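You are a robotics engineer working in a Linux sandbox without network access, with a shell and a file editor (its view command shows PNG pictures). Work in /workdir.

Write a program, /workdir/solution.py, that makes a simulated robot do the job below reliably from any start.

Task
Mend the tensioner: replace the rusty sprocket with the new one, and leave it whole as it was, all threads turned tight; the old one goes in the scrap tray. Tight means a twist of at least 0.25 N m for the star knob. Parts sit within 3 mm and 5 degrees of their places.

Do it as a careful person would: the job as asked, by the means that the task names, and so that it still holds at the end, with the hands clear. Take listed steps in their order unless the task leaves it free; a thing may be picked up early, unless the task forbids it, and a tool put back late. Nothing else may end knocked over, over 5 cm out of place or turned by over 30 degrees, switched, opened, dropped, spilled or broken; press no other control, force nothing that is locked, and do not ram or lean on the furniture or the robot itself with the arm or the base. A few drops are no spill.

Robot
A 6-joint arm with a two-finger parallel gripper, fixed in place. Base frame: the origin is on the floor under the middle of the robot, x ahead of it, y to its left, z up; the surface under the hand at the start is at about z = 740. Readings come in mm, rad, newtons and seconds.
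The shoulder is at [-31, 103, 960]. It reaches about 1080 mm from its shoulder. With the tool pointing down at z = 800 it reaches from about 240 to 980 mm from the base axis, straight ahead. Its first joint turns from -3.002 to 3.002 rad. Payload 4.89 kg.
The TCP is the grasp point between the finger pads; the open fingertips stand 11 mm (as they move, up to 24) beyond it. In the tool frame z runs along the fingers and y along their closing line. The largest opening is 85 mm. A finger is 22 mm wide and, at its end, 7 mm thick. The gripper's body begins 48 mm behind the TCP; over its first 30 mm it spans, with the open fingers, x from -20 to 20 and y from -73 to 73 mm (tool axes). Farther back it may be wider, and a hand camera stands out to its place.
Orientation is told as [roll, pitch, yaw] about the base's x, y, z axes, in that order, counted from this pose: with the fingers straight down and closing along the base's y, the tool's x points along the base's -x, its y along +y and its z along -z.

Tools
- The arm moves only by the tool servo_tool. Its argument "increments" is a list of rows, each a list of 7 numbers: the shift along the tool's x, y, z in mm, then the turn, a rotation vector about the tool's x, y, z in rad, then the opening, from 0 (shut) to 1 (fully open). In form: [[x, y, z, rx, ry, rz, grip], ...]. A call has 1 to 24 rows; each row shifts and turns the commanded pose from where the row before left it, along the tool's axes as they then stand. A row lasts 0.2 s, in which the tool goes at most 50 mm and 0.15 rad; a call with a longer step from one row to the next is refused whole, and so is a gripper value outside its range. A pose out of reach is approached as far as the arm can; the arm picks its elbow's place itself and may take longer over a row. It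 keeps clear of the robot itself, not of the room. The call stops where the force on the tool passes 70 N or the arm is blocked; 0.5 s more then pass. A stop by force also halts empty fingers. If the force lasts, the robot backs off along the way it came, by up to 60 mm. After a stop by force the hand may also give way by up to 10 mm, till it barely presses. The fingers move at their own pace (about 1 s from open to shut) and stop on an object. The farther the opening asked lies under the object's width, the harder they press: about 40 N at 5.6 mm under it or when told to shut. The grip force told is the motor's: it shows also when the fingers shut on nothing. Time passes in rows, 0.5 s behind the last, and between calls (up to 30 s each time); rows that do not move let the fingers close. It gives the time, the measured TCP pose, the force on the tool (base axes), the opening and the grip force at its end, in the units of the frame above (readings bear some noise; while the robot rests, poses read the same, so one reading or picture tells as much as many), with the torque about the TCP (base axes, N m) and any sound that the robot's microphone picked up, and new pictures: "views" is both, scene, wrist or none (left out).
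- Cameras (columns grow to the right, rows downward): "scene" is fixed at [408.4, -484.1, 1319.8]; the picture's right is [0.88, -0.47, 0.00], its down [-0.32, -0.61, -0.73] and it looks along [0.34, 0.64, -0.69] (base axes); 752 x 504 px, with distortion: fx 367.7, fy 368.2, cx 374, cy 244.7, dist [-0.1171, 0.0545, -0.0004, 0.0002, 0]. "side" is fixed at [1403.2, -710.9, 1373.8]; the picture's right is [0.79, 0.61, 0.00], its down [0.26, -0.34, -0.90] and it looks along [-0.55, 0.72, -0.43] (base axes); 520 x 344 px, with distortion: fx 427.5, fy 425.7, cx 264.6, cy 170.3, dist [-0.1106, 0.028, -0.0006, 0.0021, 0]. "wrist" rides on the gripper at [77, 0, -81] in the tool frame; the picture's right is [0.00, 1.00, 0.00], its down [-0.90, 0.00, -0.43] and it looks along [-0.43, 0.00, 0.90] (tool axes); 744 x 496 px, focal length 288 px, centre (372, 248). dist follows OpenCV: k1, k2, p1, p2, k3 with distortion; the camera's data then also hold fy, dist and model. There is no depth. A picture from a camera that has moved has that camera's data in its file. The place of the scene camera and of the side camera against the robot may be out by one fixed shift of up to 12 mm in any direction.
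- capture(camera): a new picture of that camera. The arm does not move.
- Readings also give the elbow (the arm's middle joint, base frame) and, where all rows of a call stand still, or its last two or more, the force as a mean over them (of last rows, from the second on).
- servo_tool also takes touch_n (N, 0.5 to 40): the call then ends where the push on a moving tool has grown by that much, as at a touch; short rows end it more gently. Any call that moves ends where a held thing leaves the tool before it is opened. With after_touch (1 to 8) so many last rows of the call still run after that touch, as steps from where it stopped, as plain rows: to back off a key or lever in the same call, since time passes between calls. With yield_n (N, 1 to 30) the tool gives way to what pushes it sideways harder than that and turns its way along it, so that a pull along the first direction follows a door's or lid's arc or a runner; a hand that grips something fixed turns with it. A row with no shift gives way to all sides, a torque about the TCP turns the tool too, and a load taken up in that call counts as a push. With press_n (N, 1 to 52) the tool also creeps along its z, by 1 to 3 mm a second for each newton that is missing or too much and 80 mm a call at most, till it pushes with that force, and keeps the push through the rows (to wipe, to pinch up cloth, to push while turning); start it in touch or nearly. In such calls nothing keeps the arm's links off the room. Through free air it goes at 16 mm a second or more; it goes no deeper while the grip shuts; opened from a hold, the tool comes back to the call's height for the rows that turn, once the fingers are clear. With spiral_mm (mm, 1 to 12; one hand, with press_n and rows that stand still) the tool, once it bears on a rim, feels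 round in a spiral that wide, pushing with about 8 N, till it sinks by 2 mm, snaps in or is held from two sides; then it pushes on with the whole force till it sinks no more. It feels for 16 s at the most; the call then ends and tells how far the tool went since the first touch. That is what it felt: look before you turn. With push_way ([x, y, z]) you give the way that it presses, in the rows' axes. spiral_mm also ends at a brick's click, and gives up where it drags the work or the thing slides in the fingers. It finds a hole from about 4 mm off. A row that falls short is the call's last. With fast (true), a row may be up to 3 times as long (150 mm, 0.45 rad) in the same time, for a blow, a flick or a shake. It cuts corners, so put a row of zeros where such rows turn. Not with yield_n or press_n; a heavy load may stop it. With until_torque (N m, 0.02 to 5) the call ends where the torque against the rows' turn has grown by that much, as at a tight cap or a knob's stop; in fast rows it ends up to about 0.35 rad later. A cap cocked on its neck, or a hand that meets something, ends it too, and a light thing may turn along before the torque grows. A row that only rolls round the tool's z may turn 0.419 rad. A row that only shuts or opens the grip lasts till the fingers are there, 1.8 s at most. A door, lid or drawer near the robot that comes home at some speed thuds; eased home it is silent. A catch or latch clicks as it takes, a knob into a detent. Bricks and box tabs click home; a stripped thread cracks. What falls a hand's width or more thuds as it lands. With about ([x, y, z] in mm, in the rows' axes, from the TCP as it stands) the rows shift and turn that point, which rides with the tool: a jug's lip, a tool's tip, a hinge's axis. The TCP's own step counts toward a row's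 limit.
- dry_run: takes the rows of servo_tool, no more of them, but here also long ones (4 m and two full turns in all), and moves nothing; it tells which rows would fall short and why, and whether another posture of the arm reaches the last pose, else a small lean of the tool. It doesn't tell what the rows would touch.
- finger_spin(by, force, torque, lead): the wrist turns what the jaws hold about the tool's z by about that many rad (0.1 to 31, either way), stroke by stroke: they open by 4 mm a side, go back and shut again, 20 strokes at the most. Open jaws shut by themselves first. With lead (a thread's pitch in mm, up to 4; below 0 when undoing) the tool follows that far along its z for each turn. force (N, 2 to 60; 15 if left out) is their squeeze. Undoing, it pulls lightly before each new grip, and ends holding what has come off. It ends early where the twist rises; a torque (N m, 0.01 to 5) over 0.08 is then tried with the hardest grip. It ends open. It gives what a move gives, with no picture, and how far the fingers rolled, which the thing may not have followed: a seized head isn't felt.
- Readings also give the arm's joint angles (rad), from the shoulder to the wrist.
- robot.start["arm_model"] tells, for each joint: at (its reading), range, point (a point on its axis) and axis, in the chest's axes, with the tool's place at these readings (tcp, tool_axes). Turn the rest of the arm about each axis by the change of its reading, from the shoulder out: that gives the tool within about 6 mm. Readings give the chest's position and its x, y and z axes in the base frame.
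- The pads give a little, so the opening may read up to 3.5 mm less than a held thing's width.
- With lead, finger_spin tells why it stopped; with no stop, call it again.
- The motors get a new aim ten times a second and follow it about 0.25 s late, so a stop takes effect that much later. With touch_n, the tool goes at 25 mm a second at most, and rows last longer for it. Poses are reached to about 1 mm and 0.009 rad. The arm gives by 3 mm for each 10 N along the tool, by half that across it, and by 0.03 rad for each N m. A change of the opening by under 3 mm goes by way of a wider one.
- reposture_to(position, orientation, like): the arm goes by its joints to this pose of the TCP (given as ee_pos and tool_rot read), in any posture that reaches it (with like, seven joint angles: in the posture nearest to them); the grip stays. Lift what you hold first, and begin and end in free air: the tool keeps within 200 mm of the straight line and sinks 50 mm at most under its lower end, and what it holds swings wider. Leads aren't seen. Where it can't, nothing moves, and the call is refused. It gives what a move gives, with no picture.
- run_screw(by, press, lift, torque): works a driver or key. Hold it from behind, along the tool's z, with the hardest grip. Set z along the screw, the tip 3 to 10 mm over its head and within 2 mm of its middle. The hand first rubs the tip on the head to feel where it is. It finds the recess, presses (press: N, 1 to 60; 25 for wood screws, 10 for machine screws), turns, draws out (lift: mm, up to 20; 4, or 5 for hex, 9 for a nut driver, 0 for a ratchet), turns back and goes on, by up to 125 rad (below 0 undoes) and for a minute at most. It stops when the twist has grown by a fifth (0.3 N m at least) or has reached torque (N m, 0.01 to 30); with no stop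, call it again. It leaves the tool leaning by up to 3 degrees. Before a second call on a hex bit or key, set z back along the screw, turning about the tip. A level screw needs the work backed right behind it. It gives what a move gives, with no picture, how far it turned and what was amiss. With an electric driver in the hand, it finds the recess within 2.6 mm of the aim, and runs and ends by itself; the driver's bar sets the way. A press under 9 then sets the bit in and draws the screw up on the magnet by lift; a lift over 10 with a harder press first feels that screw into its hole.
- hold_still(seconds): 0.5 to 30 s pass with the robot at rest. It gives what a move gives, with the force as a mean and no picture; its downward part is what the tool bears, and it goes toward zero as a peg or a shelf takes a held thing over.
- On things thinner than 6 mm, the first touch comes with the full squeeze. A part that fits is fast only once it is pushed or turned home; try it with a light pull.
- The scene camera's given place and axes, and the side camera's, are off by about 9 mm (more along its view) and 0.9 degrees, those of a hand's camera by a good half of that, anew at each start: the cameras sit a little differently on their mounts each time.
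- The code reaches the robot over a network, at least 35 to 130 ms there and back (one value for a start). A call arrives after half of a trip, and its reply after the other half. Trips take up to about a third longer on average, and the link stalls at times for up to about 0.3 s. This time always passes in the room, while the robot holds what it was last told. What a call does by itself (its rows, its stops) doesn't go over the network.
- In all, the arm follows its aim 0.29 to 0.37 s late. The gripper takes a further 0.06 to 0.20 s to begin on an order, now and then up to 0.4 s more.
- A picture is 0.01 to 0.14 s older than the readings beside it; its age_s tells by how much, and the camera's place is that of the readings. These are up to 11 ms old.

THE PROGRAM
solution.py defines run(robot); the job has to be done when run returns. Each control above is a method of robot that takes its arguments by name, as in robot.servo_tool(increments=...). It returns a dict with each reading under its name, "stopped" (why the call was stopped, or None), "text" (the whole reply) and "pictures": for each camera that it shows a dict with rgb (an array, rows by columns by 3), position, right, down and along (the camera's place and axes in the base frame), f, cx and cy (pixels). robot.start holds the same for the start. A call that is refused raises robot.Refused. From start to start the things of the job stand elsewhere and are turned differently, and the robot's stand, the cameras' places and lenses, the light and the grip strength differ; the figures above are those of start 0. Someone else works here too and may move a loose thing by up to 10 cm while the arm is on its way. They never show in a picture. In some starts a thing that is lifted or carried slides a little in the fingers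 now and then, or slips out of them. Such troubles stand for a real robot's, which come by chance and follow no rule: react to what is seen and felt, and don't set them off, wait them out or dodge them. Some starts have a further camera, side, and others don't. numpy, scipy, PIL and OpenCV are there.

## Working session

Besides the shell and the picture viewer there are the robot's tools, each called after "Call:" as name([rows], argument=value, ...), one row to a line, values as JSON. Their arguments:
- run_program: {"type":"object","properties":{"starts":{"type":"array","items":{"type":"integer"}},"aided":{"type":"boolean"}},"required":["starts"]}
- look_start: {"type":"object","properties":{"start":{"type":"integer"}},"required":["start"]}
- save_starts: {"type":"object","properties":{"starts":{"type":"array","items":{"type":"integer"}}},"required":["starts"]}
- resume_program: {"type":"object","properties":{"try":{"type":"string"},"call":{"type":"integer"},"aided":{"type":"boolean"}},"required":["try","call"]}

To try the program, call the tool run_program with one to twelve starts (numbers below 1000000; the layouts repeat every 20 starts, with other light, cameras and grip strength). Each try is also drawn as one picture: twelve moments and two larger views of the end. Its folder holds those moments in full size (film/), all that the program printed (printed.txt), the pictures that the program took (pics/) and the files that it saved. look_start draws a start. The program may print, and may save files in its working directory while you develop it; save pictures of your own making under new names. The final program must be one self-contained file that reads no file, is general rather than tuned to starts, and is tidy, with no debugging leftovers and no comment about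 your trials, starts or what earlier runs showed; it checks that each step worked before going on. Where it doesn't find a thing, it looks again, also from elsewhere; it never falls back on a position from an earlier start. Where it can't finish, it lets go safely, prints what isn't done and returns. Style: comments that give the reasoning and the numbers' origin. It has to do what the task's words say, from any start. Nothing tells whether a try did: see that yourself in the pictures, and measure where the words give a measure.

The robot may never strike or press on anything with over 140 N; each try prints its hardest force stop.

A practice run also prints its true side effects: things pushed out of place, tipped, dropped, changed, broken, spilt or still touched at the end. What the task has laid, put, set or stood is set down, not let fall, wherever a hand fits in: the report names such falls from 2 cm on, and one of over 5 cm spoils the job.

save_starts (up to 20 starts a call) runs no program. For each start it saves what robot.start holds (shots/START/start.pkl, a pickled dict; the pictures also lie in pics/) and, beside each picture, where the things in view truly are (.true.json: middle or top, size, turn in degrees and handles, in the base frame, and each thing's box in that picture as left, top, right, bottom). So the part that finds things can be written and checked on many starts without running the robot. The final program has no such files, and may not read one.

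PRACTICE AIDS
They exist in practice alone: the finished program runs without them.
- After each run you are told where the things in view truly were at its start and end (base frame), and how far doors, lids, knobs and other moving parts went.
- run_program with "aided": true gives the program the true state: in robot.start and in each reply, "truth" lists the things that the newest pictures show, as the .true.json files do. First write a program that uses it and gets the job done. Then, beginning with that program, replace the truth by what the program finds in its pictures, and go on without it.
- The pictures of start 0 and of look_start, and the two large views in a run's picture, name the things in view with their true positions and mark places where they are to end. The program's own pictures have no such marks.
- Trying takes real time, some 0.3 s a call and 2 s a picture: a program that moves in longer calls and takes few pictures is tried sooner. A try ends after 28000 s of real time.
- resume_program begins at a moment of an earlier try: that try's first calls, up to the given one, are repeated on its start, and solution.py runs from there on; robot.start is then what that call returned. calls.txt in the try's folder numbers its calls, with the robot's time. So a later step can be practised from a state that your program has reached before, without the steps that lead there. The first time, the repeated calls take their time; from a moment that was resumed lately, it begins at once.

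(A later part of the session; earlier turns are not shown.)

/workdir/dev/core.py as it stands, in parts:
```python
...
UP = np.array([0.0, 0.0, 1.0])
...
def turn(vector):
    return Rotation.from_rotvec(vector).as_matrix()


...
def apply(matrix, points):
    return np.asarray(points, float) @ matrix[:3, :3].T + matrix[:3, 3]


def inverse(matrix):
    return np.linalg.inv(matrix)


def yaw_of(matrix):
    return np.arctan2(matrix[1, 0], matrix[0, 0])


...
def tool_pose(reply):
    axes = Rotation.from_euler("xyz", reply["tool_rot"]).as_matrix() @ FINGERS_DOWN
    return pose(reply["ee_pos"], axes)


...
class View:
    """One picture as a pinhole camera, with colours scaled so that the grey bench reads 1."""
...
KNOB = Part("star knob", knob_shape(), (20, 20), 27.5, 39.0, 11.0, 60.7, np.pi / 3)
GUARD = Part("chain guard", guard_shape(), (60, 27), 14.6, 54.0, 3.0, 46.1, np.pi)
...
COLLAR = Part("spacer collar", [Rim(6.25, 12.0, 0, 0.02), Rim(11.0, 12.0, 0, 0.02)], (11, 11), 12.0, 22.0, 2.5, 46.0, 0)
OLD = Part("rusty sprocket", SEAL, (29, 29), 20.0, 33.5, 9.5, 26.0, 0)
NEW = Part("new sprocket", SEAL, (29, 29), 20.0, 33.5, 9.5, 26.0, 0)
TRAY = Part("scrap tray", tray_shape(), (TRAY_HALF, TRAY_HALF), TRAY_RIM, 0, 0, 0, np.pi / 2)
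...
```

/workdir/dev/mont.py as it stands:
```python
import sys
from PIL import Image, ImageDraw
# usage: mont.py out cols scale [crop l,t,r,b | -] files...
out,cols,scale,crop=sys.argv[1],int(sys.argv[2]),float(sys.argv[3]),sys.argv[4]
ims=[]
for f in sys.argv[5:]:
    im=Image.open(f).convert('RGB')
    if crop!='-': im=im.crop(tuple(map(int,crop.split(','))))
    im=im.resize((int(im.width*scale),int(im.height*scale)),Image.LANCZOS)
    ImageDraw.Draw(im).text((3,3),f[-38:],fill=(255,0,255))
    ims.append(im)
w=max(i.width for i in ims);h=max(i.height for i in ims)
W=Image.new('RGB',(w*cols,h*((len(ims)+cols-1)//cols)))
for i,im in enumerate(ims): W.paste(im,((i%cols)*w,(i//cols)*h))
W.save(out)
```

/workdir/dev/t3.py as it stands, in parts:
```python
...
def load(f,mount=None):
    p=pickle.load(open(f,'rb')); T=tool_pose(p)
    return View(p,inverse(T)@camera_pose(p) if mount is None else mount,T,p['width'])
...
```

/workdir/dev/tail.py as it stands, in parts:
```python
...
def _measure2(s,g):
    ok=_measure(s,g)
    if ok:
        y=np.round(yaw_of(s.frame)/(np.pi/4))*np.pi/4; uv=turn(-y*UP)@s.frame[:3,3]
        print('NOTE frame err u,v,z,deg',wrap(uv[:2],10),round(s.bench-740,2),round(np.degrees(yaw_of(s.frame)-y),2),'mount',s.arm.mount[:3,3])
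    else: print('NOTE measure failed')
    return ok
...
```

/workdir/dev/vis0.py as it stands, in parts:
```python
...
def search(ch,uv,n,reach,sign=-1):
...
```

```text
#239 739.1 tighten>over_knob [569.3, -299.3, 832.9] [0.0, 0.0, -0.328] F [-0.3, 0.1, 0.3] Mz -0.01 w 56.8 0.0  
#240 752.8 tighten>spin [569.2, -299.6, 833.0] [0.002, 0.001, -0.496] F [0.5, 0.0, 0.5] Mz -0.01 w 57.6 0.0 the twist at the wrist rose to the torque asked for ['fingers rolled: 0.0']
#241 754.2 tighten>over_knob>view_axle [569.1, -299.2, 871.1] [0.002, 0.001, -0.496] F [-0.3, 0.3, 0.7] Mz 0.01 w 57.6 0.0  
#242 756.0 tighten>over_knob>view_axle [578.8, -299.9, 870.8] [0.002, 0.003, -0.005] F [0.5, -0.6, -0.3] Mz 0.0 w 85.2 0.1  
#243 757.3 tighten>over_knob>view_axle [578.1, -300.1, 858.4] [0.002, 0.003, -0.005] F [0.3, 0.8, -0.3] Mz 0.01 w 85.2 0.0  
#244 PIC tighten>over_knob>view_axle
#245 759.7 tighten>over_knob [569.7, -300.6, 857.9] [0.002, 0.002, 0.524] F [0.3, 0.5, 0.2] Mz -0.02 w 57.1 0.0  
#246 760.9 tighten>over_knob>settle [569.7, -300.5, 855.8] [0.002, 0.002, 0.524] F [-0.4, -0.5, 0.6] Mz 0.0 w 57.1 0.1  
#247 762.1 tighten>over_knob>settle [569.8, -300.6, 855.9] [0.002, 0.002, 0.524] F [0.3, 0.7, -1.0] Mz -0.01 w 57.1 0.0  
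#248 763.4 tighten>over_knob>settle [570.3, -299.1, 856.8] [0.002, 0.002, 0.524] F [-1.2, -0.3, 0.2] Mz 0.0 w 57.1 0.0  
#249 764.6 tighten>over_knob>settle [570.3, -299.2, 856.8] [0.002, 0.002, 0.524] F [0.2, -0.2, 0.6] Mz 0.01 w 57.1 0.0  
#250 765.8 tighten>over_knob>settle [569.6, -300.5, 856.0] [0.002, 0.002, 0.524] F [0.5, 0.0, 1.4] Mz -0.03 w 57.1 0.0  
#251 767.0 tighten>over_knob>settle [570.6, -300.1, 855.8] [0.002, 0.002, 0.524] F [0.2, 0.3, -0.3] Mz 0.0 w 57.1 0.0  
#252 768.3 tighten>over_knob>settle [570.6, -300.2, 855.8] [0.002, 0.002, 0.524] F [0.3, 0.5, -0.2] Mz 0.01 w 57.1 0.1  
#253 770.3 tighten>over_knob [569.8, -300.5, 832.8] [0.002, 0.002, 0.524] F [-0.2, -0.7, 0.6] Mz -0.02 w 57.1 0.0  
NOTE knob -0.6321109411970838
#254 772.3 tighten>fingers [569.6, -300.2, 832.9] [0.005, 0.002, 0.524] F [-1.4, 1.1, 1.1] Mz 0.02 w 39.3 36.2  
#255 773.5 tighten [569.7, -300.2, 832.8] [0.003, 0.002, 0.515] F [-1.9, 1.5, 2.8] Mz 0.61 w 39.3 35.8  
NOTE twist 0.61
#256 775.4 tighten>fingers [569.7, -300.2, 832.9] [0.002, 0.002, 0.495] F [0.1, 0.6, 0.2] Mz -0.01 w 56.9 0.1  
#257 776.8 overlook [570.0, -299.3, 868.8] [0.002, 0.002, 0.495] F [0.1, 0.1, -0.1] Mz 0.02 w 56.9 0.1  
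#258 778.6 overlook [529.0, -299.5, 938.0] [0.002, 0.002, 0.0] F [0.7, 0.5, 0.2] Mz 0.0 w 85.4 0.1  
#259 PIC overlook
NOTE end

start 14: the program ran to its end; ended at 788 s after 265 calls; force stops 0; side effects: none; picture: runs/014_start14/film.png
truly, at the start (base frame, mm): new sprocket middle [606.0, 25.0, 750.0], turned -166.0 degrees; chain guard middle [633.0, 173.0, 793.0], turned -45.0 degrees; star knob middle [651.0, 156.0, 814.0], turned -45.0 degrees; rusty sprocket middle [651.0, 155.0, 776.0], turned -45.0 degrees; scrap top [856.0, -7.0, 744.0], turned -45.0 degrees; leaflet middle [719.0, 395.0, 873.0], turned -51.0 degrees
truly, at the end (base frame, mm): new sprocket middle [650.0, 156.0, 776.0], turned -166.0 degrees; chain guard middle [633.0, 173.0, 793.0], turned -45.0 degrees; star knob middle [651.0, 156.0, 814.0], turned -133.0 degrees; rusty sprocket middle [856.0, -6.0, 754.0], turned -45.0 degrees; scrap top [856.0, -7.0, 744.0], turned -45.0 degrees; leaflet middle [719.0, 395.0, 873.0], turned -51.0 degrees; scrap tray middle [856.0, -7.0, 755.0], turned -45.0 degrees
view_axle [655.9, 160.1, 870.6] [-0.005, 0.004, 0.787] F [0.3, -0.7, 0.7] Mz 0.03 w 85.4 0.0  
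#244 748.3 tighten>over_knob>view_axle [655.9, 160.1, 870.7] [-0.005, 0.003, 0.784] F [0.3, -0.1, 0.3] Mz 0.0 w 85.4 0.0  
#245 749.5 tighten>over_knob>view_axle [655.4, 161.0, 858.9] [-0.005, 0.003, 0.784] F [0.2, 0.2, -0.2] Mz 0.01 w 85.4 0.1  
#246 PIC tighten>over_knob>view_axle
#247 751.4 tighten>over_knob [650.0, 155.9, 858.2] [-0.007, 0.003, 0.625] F [-0.5, -0.2, 0.1] Mz 0.01 w 57.2 0.1  
#248 752.5 tighten>over_knob>settle [650.1, 155.9, 856.1] [-0.007, 0.003, 0.625] F [0.0, 0.0, 0.3] Mz 0.0 w 57.2 0.1  
#249 754.4 tighten>over_knob [650.2, 155.8, 833.8] [-0.007, 0.003, 0.625] F [-0.3, -0.2, -0.1] Mz -0.03 w 57.2 0.1  
#250 767.6 tighten>spin [650.4, 155.8, 833.9] [-0.007, 0.003, 0.307] F [-0.8, 0.2, 0.3] Mz 0.02 w 57.5 0.0 the twist at the wrist rose to the torque asked for ['fingers rolled: 0.157']
#251 769.0 tighten>over_knob>view_axle [649.3, 156.7, 869.1] [0.0, 0.004, 0.307] F [-0.4, -0.1, -0.8] Mz 0.01 w 57.5 0.0  
#252 770.7 tighten>over_knob>view_axle [656.7, 161.7, 869.4] [0.002, 0.006, 0.787] F [0.2, 0.3, 0.1] Mz -0.01 w 85.2 0.1  
#253 771.9 tighten>over_knob>view_axle [656.9, 161.7, 858.4] [0.002, 0.005, 0.785] F [-0.3, -0.7, -0.5] Mz -0.04 w 85.2 0.0  
#254 PIC tighten>over_knob>view_axle
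#255 774.2 tighten>over_knob [650.1, 155.8, 857.7] [0.0, 0.003, 0.288] F [-0.8, 0.5, 0.1] Mz -0.01 w 57.2 0.1  
#256 775.4 tighten>over_knob>settle [650.6, 155.0, 856.6] [0.0, 0.004, 0.29] F [-0.3, -0.3, 0.9] Mz 0.0 w 57.2 0.1  
#257 776.5 tighten>over_knob>settle [651.1, 156.4, 855.7] [0.0, 0.004, 0.29] F [0.0, 0.1, 1.2] Mz 0.0 w 57.2 0.1  
#258 777.6 tighten>over_knob>settle [650.3, 156.1, 855.6] [0.0, 0.004, 0.29] F [-0.3, 0.9, 0.6] Mz 0.01 w 57.2 0.1  
#259 779.6 tighten>over_knob [650.4, 154.7, 833.9] [0.0, 0.004, 0.29] F [0.2, -0.2, 0.3] Mz 0.0 w 57.2 0.0  
NOTE knob -0.6010352301485682
#260 781.5 tighten>fingers [650.0, 155.4, 834.3] [0.005, 0.002, 0.29] F [2.9, 2.5, -0.1] Mz -0.07 w 39.0 39.1  
#261 782.6 tighten [649.9, 155.5, 834.2] [0.002, 0.0, 0.277] F [-0.1, -1.5, 0.5] Mz 0.45 w 39.0 38.6  
NOTE twist 0.45
#262 784.4 tighten>fingers [650.6, 154.6, 834.2] [0.002, 0.0, 0.269] F [0.8, -0.4, 0.0] Mz 0.03 w 56.5 0.1  
#263 785.7 overlook [650.1, 155.1, 870.2] [0.002, 0.0, 0.269] F [-1.0, -0.1, -0.6] Mz 0.02 w 56.5 0.0  
#264 787.4 overlook [621.5, 128.8, 941.4] [0.0, -0.002, 0.784] F [-1.1, -0.2, -0.1] Mz 0.02 w 85.2 0.1  
#265 PIC overlook
NOTE end
```

```bash
cd /workdir; for s in 3 4 5 6 7 8 9 10 11 12 13 14; do echo == $s $(grep -E "NOTE (frame|slide|pull)|Trying" runs/014_start$s/printed.txt | sed -E 's/NOTE //; s/frame err u,v,z,deg//; s/mount.*//; s/slide (new |spacer |chain |star )//; s/(0\.[0-9]{2})[0-9]+/\1/' | tr '\n' ';' | tr -s ' ') feel: $(grep -c feel_in runs/014_start$s/printed.txt); done; grep -h -o -E "\['[a-zA-Z ]+" runs/014_start*/printed.txt | sort | uniq -c; grep -n -B14 -A3 -m1 "Trying" runs/014_start4/printed.txt | cut -c1-190
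```

```text
== 3 [ 0.08 -0.17] -0.03 -0.5 ;sprocket [-1.2 0.02 0.89] 0.92;collar [-2.65 0.03 3.04] 0.85;guard [ 0.02 0.03 -0.25] 0.95;knob [ 0.75 0.24 -0.47] 0.92; feel: 1
== 4 [-0.02 0.1 ] -0.07 -0.25 ;sprocket [-0.55 -0.05 0.22] 0.77;collar [-4.48 -0.27 4.59] 0.78;Trying again: the spacer collar is not seen on its seat.;Trying again: the spacer collar is not in sight.;Trying again: the spacer collar is not in sight.; feel: 0
== 5 [0.03 0.08] 0.32 0.54 ;sprocket [-0.53 0.03 0.32] 0.78;collar [ 2.27 -0.31 -1.91] 0.69;guard [ 0.19 0.17 -0.49] 0.95;knob [-0.58 0.03 0.35] 0.85; feel: 1
== 6 [ 0. -0.12] -0.12 -0.34 ;pull stroke;sprocket [-1.59 -0.08 1.2 ] 0.78;collar [-2.87 -0.13 3. ] 0.84;guard [0.13 0. 5.85] 0.96;Trying again: the chain guard does not go down to its seat.;guard [ 0.04 -0. 5.77] 0.97;Trying again: the chain guard does not go down to its seat.;guard [ 0.07 -0. 5.67] 0.96;Trying again: the chain guard does not go down to its seat.; feel: 4
== 7 [-0.11 0.05] -0.28 0.06 ;pull stroke;sprocket [-1.54 0.01 1.26] 0.93;collar [-3.43 0.2 4.21] 0.85;guard [-0. -0. 0.] 0.97;knob [ 0.51 -0.03 -0.35] 0.97; feel: 0
== 8 [-0.03 0.15] -0.14 -0.07 ;sprocket [-0.74 0.01 0.4 ] 0.75;collar [-3.27 0.18 3.8 ] 0.76;guard [-0.02 0.15 -0.65] 0.93;knob [-0.01 0.08 0.11] 0.96; feel: 1
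== 9 [ 0.07 -0.04] -0.06 0.29 ;pull stroke;sprocket [-0.93 -0.02 0.63] 0.97;collar [ 6.41 -0.25 -6.96] 0.75;guard [ 0.05 0.01 -0.28] 0.98;knob [ 0.79 -0.07 -0.62] 0.94; feel: 0
== 10 [-0.14 0.25] 0.36 0.16 ;sprocket [-1.52 0.02 0.91] 0.8;collar [-7.02 0.59 5.99] 0.69;guard [-0.24 -0.09 -0.51] 0.96;knob [-0.17 0. 0.18] 0.93; feel: 4
== 11 [ 0.01 -0.05] -0.51 -0.03 ;pull stroke;sprocket [-0.85 0.02 1.3 ] 0.97;collar [-3.53 0.17 3.73] 0.80;guard [-0.01 0.02 -0.17] 0.95;knob [-0.25 0.09 0.13] 0.83; feel: 0
== 12 [-0.03 0.11] -0.08 0.29 ;Trying again: the rusty sprocket does not come to rest where it should.;Trying again: the rusty sprocket has left the fingers.;sprocket [-0.97 -0.1 0.9 ] 0.93;collar [-2.4 -0.25 2.96] 0.72;guard [ 0.02 -0.03 0.2 ] 0.97;knob [-0.18 -0.08 0.08] 0.93; feel: 3
== 13 [-0.04 0.05] -0.2 0.1 ;sprocket [-0.66 -0.06 0.32] 0.79;collar [-3.18 -0.05 3.58] 0.8;guard [ 0.13 0.03 -0.5 ] 0.95;knob [-0.21 0.02 0.27] 1.0; feel: 0
== 14 [-0.23 -0. ] -0.04 -0.23 ;sprocket [-0.99 0.04 0.58] 0.91;collar [-4.01 -0. 4.03] 0.84;guard [ 0.06 0.08 -0.45] 0.95;knob [ 0.61 -0.06 -0.42] 0.94; feel: 2
     72 ['fingers rolled
     16 ['the tool went since the first touch
165-#161 447.5 mount>settle [650.5, 156.5, 843.2] [0.002, 0.004, 0.782] F [-0.5, 0.2, -0.8] Mz 0.02 w 22.3 40.3  
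166-#162 448.6 mount>settle [651.2, 155.5, 843.3] [0.002, 0.004, 0.782] F [-0.2, -0.6, 0.2] Mz -0.01 w 22.3 40.4  
167-#163 449.7 mount>settle [651.2, 155.5, 843.3] [0.002, 0.004, 0.782] F [-0.2, -0.5, 0.4] Mz 0.01 w 22.3 40.8  
168-#164 450.9 mount>settle [650.2, 155.7, 843.0] [0.002, 0.004, 0.782] F [0.5, 0.0, -0.3] Mz -0.02 w 22.3 40.6  
169-#165 452.0 mount>settle [651.1, 155.4, 844.1] [0.002, 0.004, 0.782] F [-0.2, 0.4, -0.6] Mz 0.01 w 22.3 41.2  
170-#166 453.1 mount>settle [651.1, 155.4, 844.1] [0.002, 0.004, 0.782] F [0.2, 0.4, 0.6] Mz 0.03 w 22.3 41.1  
171-#167 454.3 mount>settle [650.1, 155.7, 844.2] [0.002, 0.004, 0.782] F [0.2, -0.3, -0.2] Mz 0.02 w 22.3 40.9  
172-#168 457.7 mount>carry [650.5, 155.8, 812.0] [0.002, 0.004, 0.782] F [0.7, 0.2, 0.0] Mz -0.03 w 22.3 40.8 stopped in row 14: the force on the tool changed by as much as was asked 
173-NOTE seated spacer collar [-0.41  0.01 -0.  ]
174-#169 459.4 mount>let_go>fingers [650.5, 155.8, 812.0] [0.002, 0.004, 0.782] F [1.6, -0.2, 0.6] Mz 0.0 w 37.8 0.0  
175-#170 461.4 mount>let_go [650.5, 156.7, 870.2] [0.002, 0.004, 0.782] F [0.3, -0.7, 0.5] Mz 0.01 w 37.8 0.1  
176-#171 463.1 mount>view_axle [657.2, 162.1, 870.1] [0.002, 0.004, 0.782] F [-0.6, 0.3, 0.0] Mz -0.02 w 85.4 0.1  
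177-#172 464.3 mount>view_axle [656.3, 162.2, 857.5] [0.004, 0.004, 0.782] F [-0.3, 0.5, 0.0] Mz 0.02 w 85.4 0.1  
178-#173 PIC mount>view_axle
179:Trying again: the spacer collar is not seen on its seat.
180-#174 465.9 mount>pick_up>find>overlook [656.4, 162.1, 869.9] [0.002, 0.004, 0.782] F [0.0, -1.1, -0.6] Mz 0.0 w 85.4 0.0  
181-#175 467.6 mount>pick_up>find>overlook [763.9, 155.4, 939.0] [0.004, 0.004, 0.782] F [0.1, 0.7, -0.5] Mz 0.01 w 85.4 0.0  
182-#176 PIC mount>pick_up>find>overlook
```

```bash
cd /workdir; echo == 12; grep -n -B9 -A14 -m1 "Trying" runs/014_start12/printed.txt | cut -c1-175; echo == 6; grep -E "^#(19[5-9]|20[0-9]) " runs/014_start6/printed.txt | cut -c1-175; echo == 10;  grep -B2 -A1 feel_in runs/014_start10/printed.txt | cut -c1-260
```

```text
== 12
118-#117 414.6 scrap>get>lift_off>close_on [615.6, 120.1, 798.5] [0.0, -0.002, 0.789] F [-0.1, 0.4, 0.5] Mz -0.01 w 49.4 0.0  
119-#118 416.6 scrap>get>lift_off>close_on>fingers [615.6, 120.1, 798.5] [0.0, -0.002, 0.789] F [-0.1, 0.5, 0.1] Mz 0.0 w 33.7 42.5  
120-#119 PIC scrap>get>lift_off>close_on>take_hold>see_grasp
121-#120 420.2 scrap>bring_over>carry [615.0, 121.6, 858.0] [0.0, -0.002, 0.789] F [-0.8, -0.1, -2.1] Mz 0.03 w 33.7 43.4  
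122-#121 423.5 scrap>bring_over>carry [818.3, -40.5, 858.8] [0.0, -0.002, 0.789] F [0.8, 0.9, -1.5] Mz -0.01 w 33.7 42.1  
123-#122 PIC scrap
124-#123 425.5 scrap>set_down>bring_over>carry [818.3, -40.3, 858.9] [0.0, -0.002, 0.789] F [-0.2, -0.6, -1.2] Mz 0.04 w 33.7 43.2  
125-#124 429.3 scrap>set_down>carry [820.9, -41.1, 791.0] [0.0, -0.002, 0.789] F [0.9, 0.2, -1.8] Mz 0.05 w 33.7 42.3  
126-#125 431.2 scrap>set_down>carry [820.8, -40.0, 783.6] [0.0, -0.002, 0.789] F [-0.3, -0.1, -2.5] Mz -0.03 w 33.7 42.8 stopped in row 6: the force on the tool changed by as 
127:Trying again: the rusty sprocket does not come to rest where it should.
128-#126 433.3 scrap>find>overlook [818.9, -41.4, 870.4] [0.0, -0.002, 0.789] F [0.0, -0.2, -1.6] Mz -0.02 w 33.7 42.6  
129-#127 434.7 scrap>find>overlook [831.8, -28.3, 939.0] [-0.002, -0.004, 0.789] F [-0.4, 0.9, 0.6] Mz 0.02 w 85.3 0.1  
130-#128 PIC scrap>find>overlook
131-#129 437.2 scrap>bring_over>carry [819.6, -40.7, 858.5] [0.0, -0.002, 0.791] F [0.2, -0.4, 0.4] Mz -0.02 w 85.3 0.0  
132-Trying again: the rusty sprocket has left the fingers.
133-#130 438.4 scrap>find>overlook [819.5, -39.4, 870.5] [0.0, -0.002, 0.791] F [0.0, 0.3, 0.5] Mz -0.03 w 85.3 0.0  
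134-#131 439.8 scrap>find>overlook [832.2, -26.0, 944.3] [0.0, -0.002, 0.791] F [0.4, -0.6, -0.2] Mz 0.04 w 85.3 0.1  
135-#132 PIC scrap>find>overlook
136-#133 442.9 scrap>get>view_axle [619.8, 127.6, 875.4] [0.0, -0.002, 0.791] F [0.6, 0.2, 0.7] Mz 0.0 w 85.3 0.1  
137-#134 444.1 scrap>get>view_axle [620.3, 126.0, 860.9] [0.0, -0.002, 0.791] F [0.0, 0.5, 0.1] Mz -0.02 w 85.3 0.0  
138-#135 PIC scrap>get>view_axle
139-#136 445.9 scrap>get>pick_up>find>overlook [620.5, 125.7, 873.0] [0.0, -0.002, 0.791] F [-1.1, 0.1, -0.6] Mz 0.0 w 85.3 0.1  
140-#137 448.4 scrap>get>pick_up>find>overlook [836.5, -25.7, 938.5] [0.002, -0.002, 0.791] F [0.9, -0.2, -0.4] Mz -0.02 w 85.3 0.0  
141-#138 PIC scrap>get>pick_up>find>overlook
== 6
#195 PIC mount>pick_up
#196 530.0 mount>pick_up>close_on>settle [377.6, -414.9, 800.2] [0.0, 0.003, -1.571] F [0.2, -0.3, 0.9] Mz 0.0 w 70.5 0.0  
#197 531.1 mount>pick_up>close_on>settle [377.7, -414.9, 800.2] [0.0, 0.003, -1.571] F [-1.3, 0.0, -0.3] Mz -0.01 w 70.5 0.0  
#198 532.3 mount>pick_up>close_on>settle [378.8, -414.6, 799.0] [0.0, 0.003, -1.571] F [0.4, 0.3, 0.2] Mz 0.0 w 70.5 0.1  
#199 534.9 mount>pick_up>close_on [379.2, -415.0, 763.0] [0.0, 0.003, -1.571] F [0.2, 0.3, -0.3] Mz 0.02 w 70.5 0.0  
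#200 536.6 mount>pick_up>close_on>fingers [379.2, -415.0, 763.1] [0.002, 0.003, -1.571] F [0.5, 0.2, -0.3] Mz 0.01 w 53.9 28.1  
#201 PIC mount>pick_up>close_on>take_hold>see_grasp
#202 541.1 mount>bring_over>carry [378.9, -415.4, 848.3] [0.002, 0.003, -1.571] F [-0.2, -0.3, -0.1] Mz -0.01 w 53.9 28.4  
#203 543.6 mount>bring_over>carry [520.2, -273.8, 848.7] [0.002, 0.003, -1.571] F [0.1, -0.3, -0.6] Mz -0.01 w 53.9 29.1  
#204 PIC mount>see_grasp
#205 545.6 mount>settle [520.8, -274.0, 831.4] [0.0, 0.0, -1.572] F [-1.0, 0.0, 2.2] Mz -0.04 w 53.9 29.1  
#206 546.8 mount>settle [520.8, -274.8, 830.1] [0.0, 0.004, -1.573] F [-1.8, 0.2, -0.3] Mz -0.06 w 53.9 28.8  
#207 547.9 mount>settle [520.7, -274.8, 830.1] [0.0, 0.004, -1.571] F [-0.4, -0.6, -0.2] Mz -0.02 w 53.9 28.9  
#208 549.1 mount>settle [519.7, -274.8, 829.7] [0.002, 0.004, -1.571] F [0.1, 0.0, -0.5] Mz 0.0 w 53.9 28.6  
#209 550.2 mount>settle [520.6, -274.9, 830.2] [0.002, 0.004, -1.571] F [1.2, 0.2, -1.3] Mz 0.01 w 53.9 29.4  
== 10
#150 437.0 mount>settle [651.2, 156.2, 851.1] [0.002, -0.003, 0.792] F [-0.4, 0.3, -2.2] Mz 0.01 w 33.6 33.9  
#151 439.7 mount>carry [651.1, 155.8, 829.8] [0.002, -0.003, 0.792] F [-0.5, -0.5, -2.1] Mz 0.0 w 33.6 33.8 stopped in row 10: the force on the tool changed by as much as was asked 
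#152 449.3 mount>feel_in [650.5, 156.8, 799.2] [-0.012, -0.003, 0.782] F [-0.3, 0.0, -2.1] Mz -0.01 w 33.6 33.8 stopped in row 5: it sank and bears again, or is held from two sides ['the tool went since the first touch: [-0.6, 0.7, 0.3]']
NOTE seated new sprocket [-0.58 -0.07  0.2 ]
--
#178 485.2 mount>settle [650.0, 154.2, 845.5] [0.0, -0.001, 0.791] F [-0.5, -0.2, 1.1] Mz 0.0 w 22.0 33.6  
#179 487.7 mount>carry [649.5, 154.2, 824.2] [0.0, -0.001, 0.791] F [-0.2, -0.7, -0.1] Mz -0.03 w 22.0 34.3 stopped in row 9: the force on the tool changed by as much as was asked 
#180 490.9 mount>feel_in [649.4, 154.0, 813.4] [0.002, -0.002, 0.791] F [-0.6, -0.6, 0.9] Mz -0.01 w 22.0 33.5 stopped in row 5: it sank and bears again, or is held from two sides ['the tool went since the first touch: [-0.5, 0.1, -10.7]']
NOTE seated spacer collar [ 0.12 -0.57 -0.2 ]
--
#214 541.4 mount>settle [632.5, 173.9, 831.3] [0.0, 0.002, -0.786] F [0.1, -0.2, -0.2] Mz -0.02 w 53.9 33.0  
#215 542.8 mount>carry [632.1, 174.3, 827.1] [0.0, 0.002, -0.786] F [-0.9, 0.0, -0.7] Mz 0.02 w 53.9 32.9 stopped in row 4: the force on the tool changed by as much as was asked 
#216 549.7 mount>feel_in [630.8, 174.7, 810.7] [0.007, -0.007, -0.791] F [1.2, 0.2, 0.1] Mz 0.02 w 53.9 33.1 stopped in row 5: it sank and bears again, or is held from two sides ['the tool went since the first touch: [-1.0, 0.3, 0.0]']
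NOTE seated chain guard [-0.72  0.41 -0.39]
--
#242 587.0 mount>settle [650.1, 155.3, 852.4] [0.002, -0.002, 0.789] F [0.2, -0.7, 0.5] Mz -0.03 w 39.1 33.4  
#243 588.4 mount>carry [650.1, 155.9, 850.4] [0.002, -0.002, 0.789] F [0.6, 0.1, 1.4] Mz -0.01 w 39.1 33.4 stopped in row 4: the force on the tool changed by as much as was asked 
#244 606.3 mount>feel_in [649.2, 154.5, 843.6] [0.007, -0.012, 0.796] F [11.6, -4.4, 8.0] Mz 0.01 w 39.1 33.3  ['the tool went since the first touch: [-0.1, -0.1, -0.2]']
NOTE seated star knob [-0.21  0.23  0.03]
```

```bash
cd /workdir; python3 dev/mont.py v/a.png 3 2 262,170,482,370 runs/014_start4/v173.png runs/014_start12/v119.png runs/014_start12/v122.png runs/014_start6/v201.png runs/014_start6/v204.png runs/014_start4/v159.png; grep PIC runs/014_start4/printed.txt | sed -n 28,40p | tr '\n' ' '; python3 - <<'E'
import pickle
v=pickle.load(open('runs/014_start12/views.pkl','rb'))
for x in v:
    if x['n'] in (119,122,128): print(x['n'],x['ee_pos'],x['truth'])
E
```

```text
#119 PIC scrap>find>overlook #121 PIC scrap>find>overlook #123 PIC mount>pick_up>find>overlook #126 PIC mount>pick_up #131 PIC mount>pick_up>close_on>take_hold>see_grasp #134 PIC mount>see_grasp #147 PIC mount>view_axle #150 PIC mount>pick_up>find>overlook #153 PIC mount>pick_up #157 PIC mount>pick_up>close_on>take_hold>see_grasp #160 PIC mount>see_grasp #173 PIC mount>view_axle #176 PIC mount>pick_up>find>overlook 119 [615.6, 120.1, 798.5] [{'name': 'new sprocket', 'centre': [732.0, 116.0, 750.0], 'size': [56.0, 57.0, 20.0], 'yaw': -15.0, 'tilt': 0, 'foot_top_z': [740.0, 760.0]}, {'name': 'spacer collar', 'centre': [667.0, 207.0, 746.0], 'size': [22.0, 21.0, 12.0], 'yaw': -45.0, 'tilt': 0, 'foot_top_z': [740.0, 752.0]}, {'name': 'chain guard', 'centre': [636.0, -39.0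, 747.0], 'size': [120.0, 54.0, 15.0], 'yaw': -45.0, 'tilt': 0, 'foot_top_z': [740.0, 755.0]}, {'name': 'star knob', 'centre': [541.0, 49.0, 754.0], 'size': [40.0, 40.0, 28.0], 'yaw': -15.0, 'tilt': 0, 'foot_top_z': [740.0, 767.0]}, {'name': 'rusty sprocket', 'centre': [616.0, 120.0, 776.0], 'size': [56.0, 57.0, 20.0], 'yaw': -45.0, 'tilt': 0, 'foot_top_z': [766.0, 786.0]}, {'name': 'scrap', 'top': [820.0, -42.0, 744.0], 'size': [124.0, 124.0], 'yaw': -45.0}, {'name': 'scrap tray', 'centre': [820.0, -42.0, 755.0], 'size': [130.0, 130.0, 30.0], 'yaw': -45.0, 'tilt': 0, 'foot_top_z': [740.0, 770.0]}, {'name': 'leaflet', 'centre': [772.0, 359.0, 873.0], 'size': [420.0, 193.0, 265.0], 'yaw': -45.0, 'tilt': 0, 'foot_top_z': [740.0, 1005.0]}]
122 [818.3, -40.5, 858.8] [{'name': 'thrust ring', 'centre': [615.0, 120.0, 763.0], 'size': [24.0, 23.0, 6.0], 'yaw': -45.0, 'tilt': 0, 'foot_top_z': [760.0, 766.0]}, {'name': 'new sprocket', 'centre': [732.0, 116.0, 750.0], 'size': [56.0, 57.0, 20.0], 'yaw': -15.0, 'tilt': 0, 'foot_top_z': [740.0, 760.0]}, {'name': 'spacer collar', 'centre': [667.0, 207.0, 746.0], 'size': [22.0, 21.0, 12.0], 'yaw': -45.0, 'tilt': 0, 'foot_top_z': [740.0, 752.0]}, {'name': 'chain guard', 'centre': [636.0, -39.0, 747.0], 'size': [120.0, 54.0, 15.0], 'yaw': -45.0, 'tilt': 0, 'foot_top_z': [740.0, 755.0]}, {'name': 'star knob', 'centre': [541.0, 49.0, 754.0], 'size': [40.0, 40.0, 28.0], 'yaw': -15.0, 'tilt': 0, 'foot_top_z': [740.0, 767.0]}, {'name': 'rusty sprocket', 'centre': [818.0, -41.0, 830.0], 'size': [56.0, 57.0, 20.0], 'yaw': -45.0, 'tilt': 0, 'foot_top_z': [819.0, 840.0]}, {'name': 'scrap', 'top': [820.0, -42.0, 744.0], 'size': [124.0, 124.0], 'yaw': -45.0}, {'name': 'scrap tray', 'centre': [820.0, -42.0, 755.0], 'size': [130.0, 130.0, 30.0], 'yaw':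 -45.0, 'tilt': 0, 'foot_top_z': [740.0, 770.0]}, {'name': 'leaflet', 'centre': [772.0, 359.0, 873.0], 'size': [420.0, 193.0, 265.0], 'yaw': -45.0, 'tilt': 0, 'foot_top_z': [740.0, 1005.0]}]
128 [831.8, -28.3, 939.0] [{'name': 'thrust ring', 'centre': [615.0, 120.0, 763.0], 'size': [24.0, 23.0, 6.0], 'yaw': -45.0, 'tilt': 0, 'foot_top_z': [760.0, 766.0]}, {'name': 'new sprocket', 'centre': [732.0, 116.0, 750.0], 'size': [56.0, 57.0, 20.0], 'yaw': -15.0, 'tilt': 0, 'foot_top_z': [740.0, 760.0]}, {'name': 'spacer collar', 'centre': [667.0, 207.0, 746.0], 'size': [22.0, 21.0, 12.0], 'yaw': -45.0, 'tilt': 0, 'foot_top_z': [740.0, 752.0]}, {'name': 'chain guard', 'centre': [636.0, -39.0, 747.0], 'size': [120.0, 54.0, 15.0], 'yaw': -45.0, 'tilt': 0, 'foot_top_z': [740.0, 755.0]}, {'name': 'star knob', 'centre': [541.0, 49.0, 754.0], 'size': [40.0, 40.0, 28.0], 'yaw': -15.0, 'tilt': 0, 'foot_top_z': [740.0, 767.0]}, {'name': 'rusty sprocket', 'centre': [820.0, -42.0, 754.0], 'size': [56.0, 57.0, 20.0], 'yaw': -45.0, 'tilt': 0, 'foot_top_z': [744.0, 764.0]}, {'name': 'scrap', 'top': [820.0, -42.0, 744.0], 'size': [124.0, 124.0], 'yaw': -45.0}, {'name': 'scrap tray', 'centre': [820.0, -42.0, 755.0], 'size': [130.0, 130.0, 30.0], 'yaw': -45.0, 'tilt': 0, 'foot_top_z': [740.0, 770.0]}, {'name': 'leaflet', 'centre': [772.0, 359.0, 873.0], 'size': [420.0, 193.0, 265.0], 'yaw': -45.0, 'tilt': 0, 'foot_top_z': [740.0, 1005.0]}]Traceback (most recent call last):
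  File "/workdir/dev/mont.py", line 7, in <module>
    im=Image.open(f).convert('RGB')
       ~~~~~~~~~~^^^
    fp = builtins.open(filename, "rb")
FileNotFoundError: [Errno 2] No such file or directory: 'runs/014_start4/v159.png'
```

View /workdir/v/a.png

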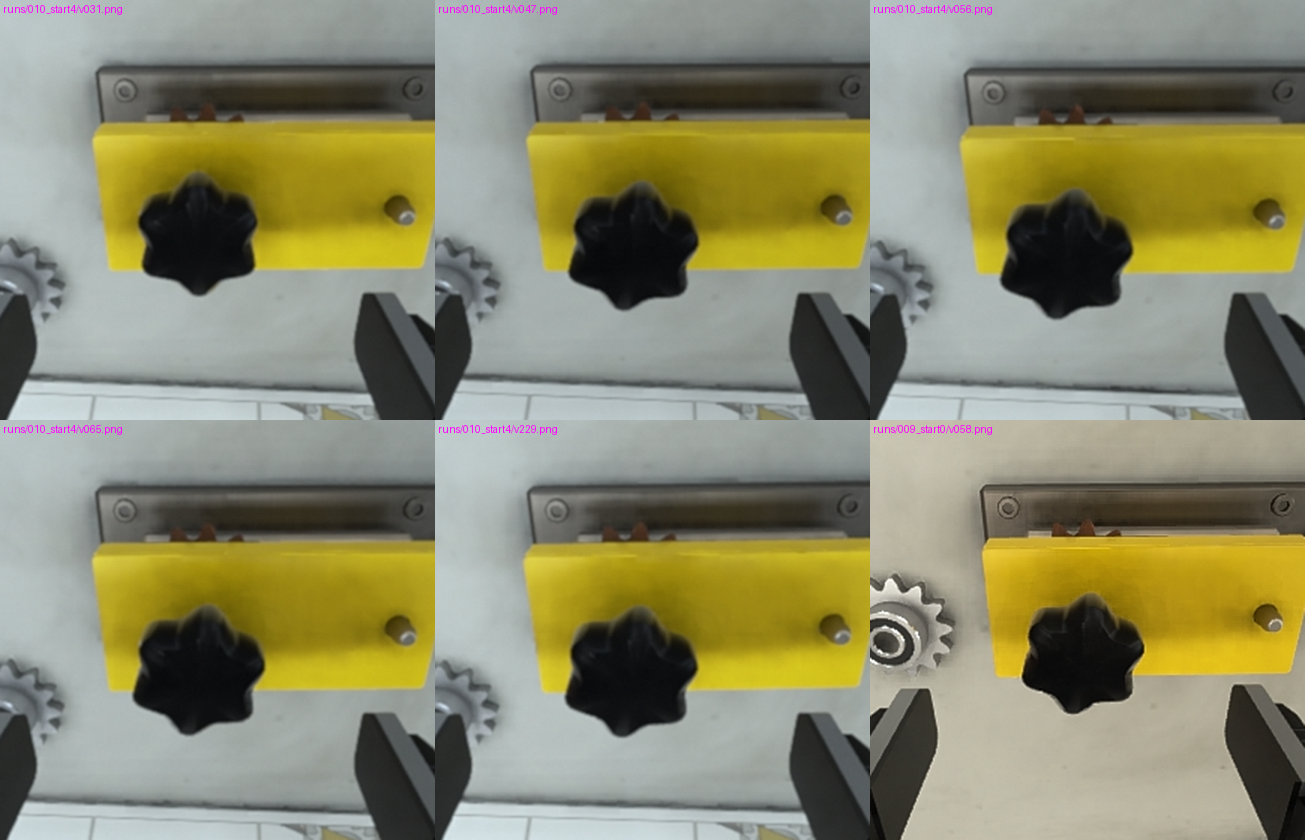

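```bash
cd /workdir; cat dev/mont.py | head -8; sed -i '0,/^out/s//import os\nif os.path.exists(sys.argv[1]): os.remove(sys.argv[1])\nout/' dev/mont.py; python3 dev/mont.py v/a.png 3 2 262,170,482,370 runs/014_start4/v173.png runs/014_start12/v119.png runs/014_start12/v122.png runs/014_start6/v201.png runs/014_start6/v204.png runs/014_start4/v160.png
```

```text
import sys
from PIL import Image, ImageDraw
# usage: mont.py out cols scale [crop l,t,r,b | -] files...
out,cols,scale,crop=sys.argv[1],int(sys.argv[2]),float(sys.argv[3]),sys.argv[4]
ims=[]
for f in sys.argv[5:]:
    im=Image.open(f).convert('RGB')
    if crop!='-': im=im.crop(tuple(map(int,crop.split(','))))
```

View /workdir/v/a.png

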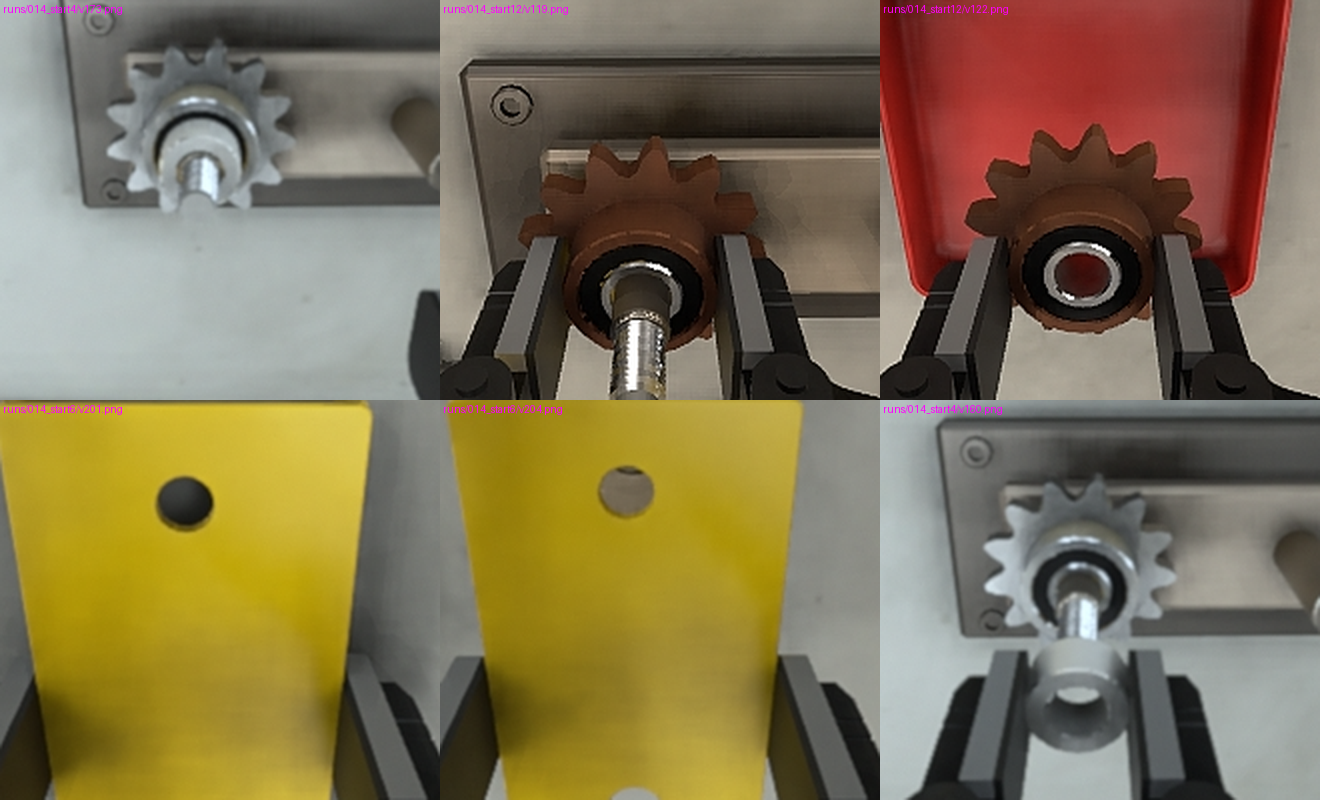

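```bash
cd /workdir; cat > dev/ev.py <<'E'
import pickle,sys,glob,os,numpy as np
sys.path.insert(0,'dev')
from core import *
np.set_printoptions(precision=1,suppress=True,linewidth=200)
H={p.name:p.height for p in (KNOB,GUARD,COLLAR,OLD,NEW)}
for d in sys.argv[1:]:
    V=pickle.load(open(d+'/views.pkl','rb')); out=[]; last={}
    for v in V:
        for t in v['truth'] or []:
            if 'centre' not in t: continue
            n=t['name']; c=np.array(t['centre'])
            if n==v['held']:
                T=tool_pose(v); g=apply(inverse(T),c)
                if n in last and last[n][0]=='h' and np.abs(g-last[n][1]).max()>1.8: out.append(f"#{v['n']} slide {n} {g-last[n][1]} tilt {t['tilt']}")
                last[n]=('h',g)
            else:
                if n in last and last[n][0]=='b' and np.abs(c-last[n][1]).max()>3 and not (n=='star knob' and np.abs(c-last[n][1])[:2].max()<3): out.append(f"#{v['n']} moved {n} {c-last[n][1]} {v['who'][-22:]}")
                if t['tilt']>3 and (n not in last or last[n][0]!='b' or np.abs(c-last[n][1]).max()>3): out.append(f"#{v['n']} TILT {n} {c} {t['tilt']}")
                last[n]=('b',c)
    print(os.path.basename(d),'; '.join(out))
E
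python3 dev/ev.py runs/009_start0 runs/010_start[12] runs/014_start*
```

```text
009_start0 #221 moved star knob [ 16. -68.   0.] run_code>mount>pick_up
010_start1 #124 moved new sprocket [-32.  43.   0.] mount>pick_up
010_start2 
014_start10 #191 moved chain guard [-54.  40.   0.] mount>pick_up; #195 moved chain guard [-19.  14.   0.] mount>pick_up
014_start11 
014_start12 #122 slide rusty sprocket [0.8 0.2 6.3] tilt 0; #128 slide rusty sprocket [ 18.2  -0.8 156.1] tilt 0; #237 moved star knob [-68.  68.   0.] mount>pick_up
014_start13 
014_start14 
014_start3 
014_start4 #185 moved leaflet [37. 22.  0.] mount>pick_up; #185 moved stock box [ -3.   3. -60.] mount>pick_up
014_start5 
014_start6 #204 slide chain guard [-0.2 -0.   6.6] tilt 0
014_start7 
014_start8 #213 moved star knob [-30.  73.   0.] mount>pick_up
014_start9 
```

```bash
cd /workdir; grep -E "^#(17[6-9]|18[0-6]) " runs/014_start4/printed.txt | cut -c1-150; cat > dev/lib.py <<'E'
import pickle,sys,glob,os,re,numpy as np,cv2
sys.path.insert(0,'/workdir/dev')
from core import *
np.set_printoptions(precision=2,suppress=True,linewidth=200)
PARTS={p.name:p for p in (KNOB,GUARD,COLLAR,OLD,NEW,TRAY)}
def views(d): return pickle.load(open(d+'/views.pkl','rb'))
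def view(d,v):
    pic=dict(v['pic']); pic['rgb']=cv2.imread(f"{d}/v{v['n']:03d}.png")[:,:,::-1]
    return View(pic,v['mount'],tool_pose(v),v['width'])
def truth(v,name):
    for t in v['truth'] or []:
        if t['name']==name: return t
E
cat > dev/t5.py <<'E'
from lib import *
for d in ['runs/009_start0','runs/010_start1','runs/010_start2']+sorted(glob.glob('runs/014*')):
    V=views(d); L=open(d+'/printed.txt').read().split('\n'); row=[]
    for part in (NEW,COLLAR):
        for i,v in enumerate(V):
            if v['held']==part.name and 'mount>pick_up>close_on' in v['who']:
                pre=v['grasp'][0,3]; post=V[i+1]['grasp'][0,3]
                k=[j for j,l in enumerate(L) if l.startswith('NOTE seated '+part.name)][0]
                m=re.search(r'\[([^\]]*)\] \[([^\]]*)\]',L[k-1]); T=tool_pose(dict(ee_pos=eval(m[1]),tool_rot=eval(m[2])))
                F=v['frame'].copy(); y=np.round(yaw_of(F)/(np.pi/4))*np.pi/4; uv=turn(-y*UP)@F[:3,3]; uv[:2]=np.round(uv[:2]/10)*10; ax=turn(y*UP)@uv; ax[2]=740+part.seat+6
                g=apply(inverse(T),ax)
                row.append(f"{part.name[:6]} pre {pre-g[0]:5.2f} post {post-g[0]:5.2f} y {g[1]:5.2f} {'F' if 'feel_in' in L[k-1] else ' '}")
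    print(d[9:].ljust(8),' | '.join(row))
E
python3 dev/t5.py
```

```text
#176 PIC mount>pick_up>find>overlook
#177 470.2 mount>pick_up>find>overlook [629.6, 21.9, 939.6] [0.002, 0.002, 0.782] F [-0.1, 0.5, -0.2] Mz -0.01 w 85.4 0.0  
#178 PIC mount>pick_up>find>overlook
#179 473.3 mount>pick_up>find>overlook [445.9, 206.8, 940.7] [0.002, 0.004, 0.782] F [-0.5, 0.7, 0.5] Mz -0.02 w 85.4 0.1  
#180 PIC mount>pick_up>find>overlook
#181 476.0 mount>pick_up>find>overlook [582.3, 341.6, 939.1] [0.002, 0.004, 0.782] F [0.3, -0.3, -0.2] Mz -0.01 w 85.4 0.1  
#182 PIC mount>pick_up>find>overlook
#183 478.6 mount>pick_up [700.3, 434.3, 869.8] [0.002, 0.007, 0.78] F [-1.3, -1.2, 2.9] Mz -0.04 w 38.9 0.6  
#184 480.4 mount>pick_up [700.4, 434.9, 802.2] [0.002, 0.005, 0.781] F [-0.7, -0.6, 1.5] Mz 0.03 w 38.3 0.6  
#185 PIC mount>pick_up
#186 482.7 mount>pick_up>find>overlook [700.1, 434.8, 869.1] [0.002, 0.005, 0.781] F [0.0, 0.0, 0.1] Mz 0.01 w 38.3 0.0  
start0   new sp pre -0.08 post -0.12 y  0.35   | spacer pre  0.50 post  0.54 y -0.07 F
start1   new sp pre -0.15 post -0.32 y  0.25   | spacer pre  0.39 post  0.41 y -0.13  
start2   new sp pre -0.19 post -0.07 y -0.39   | spacer pre  0.24 post  0.70 y  0.01 F
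start10  new sp pre  0.17 post  0.22 y -0.58 F | spacer pre  0.10 post  0.09 y  0.25 F
start11  new sp pre  0.64 post  0.47 y  0.14   | spacer pre  0.60 post  0.56 y -0.35  
start12  new sp pre  0.33 post  0.15 y  0.28 F | spacer pre  0.55 post  0.60 y  0.09 F
start13  new sp pre  0.46 post -0.33 y  0.15   | spacer pre  0.48 post  0.40 y  0.30  
start14  new sp pre -0.38 post -0.28 y -0.57   | spacer pre  0.39 post  0.70 y -0.52 F
start3   new sp pre  0.32 post -0.07 y -0.08   | spacer pre  0.57 post  0.53 y  0.33  
start4   new sp pre -0.37 post -0.78 y  0.16   | spacer pre  0.35 post  0.16 y -0.23  
start5   new sp pre -0.62 post -0.80 y  0.11   | spacer pre  0.61 post  0.45 y -0.15 F
start6   new sp pre -0.02 post  0.28 y  0.01   | spacer pre  0.35 post  0.64 y -0.29 F
start7   new sp pre  0.01 post  0.01 y -0.46   | spacer pre  0.59 post  0.27 y -0.50  
start8   new sp pre  0.38 post  0.30 y  0.07 F | spacer pre  0.34 post  0.34 y  0.14  
start9   new sp pre  0.05 post  0.07 y  0.20   | spacer pre  0.46 post  0.43 y  0.30  
```

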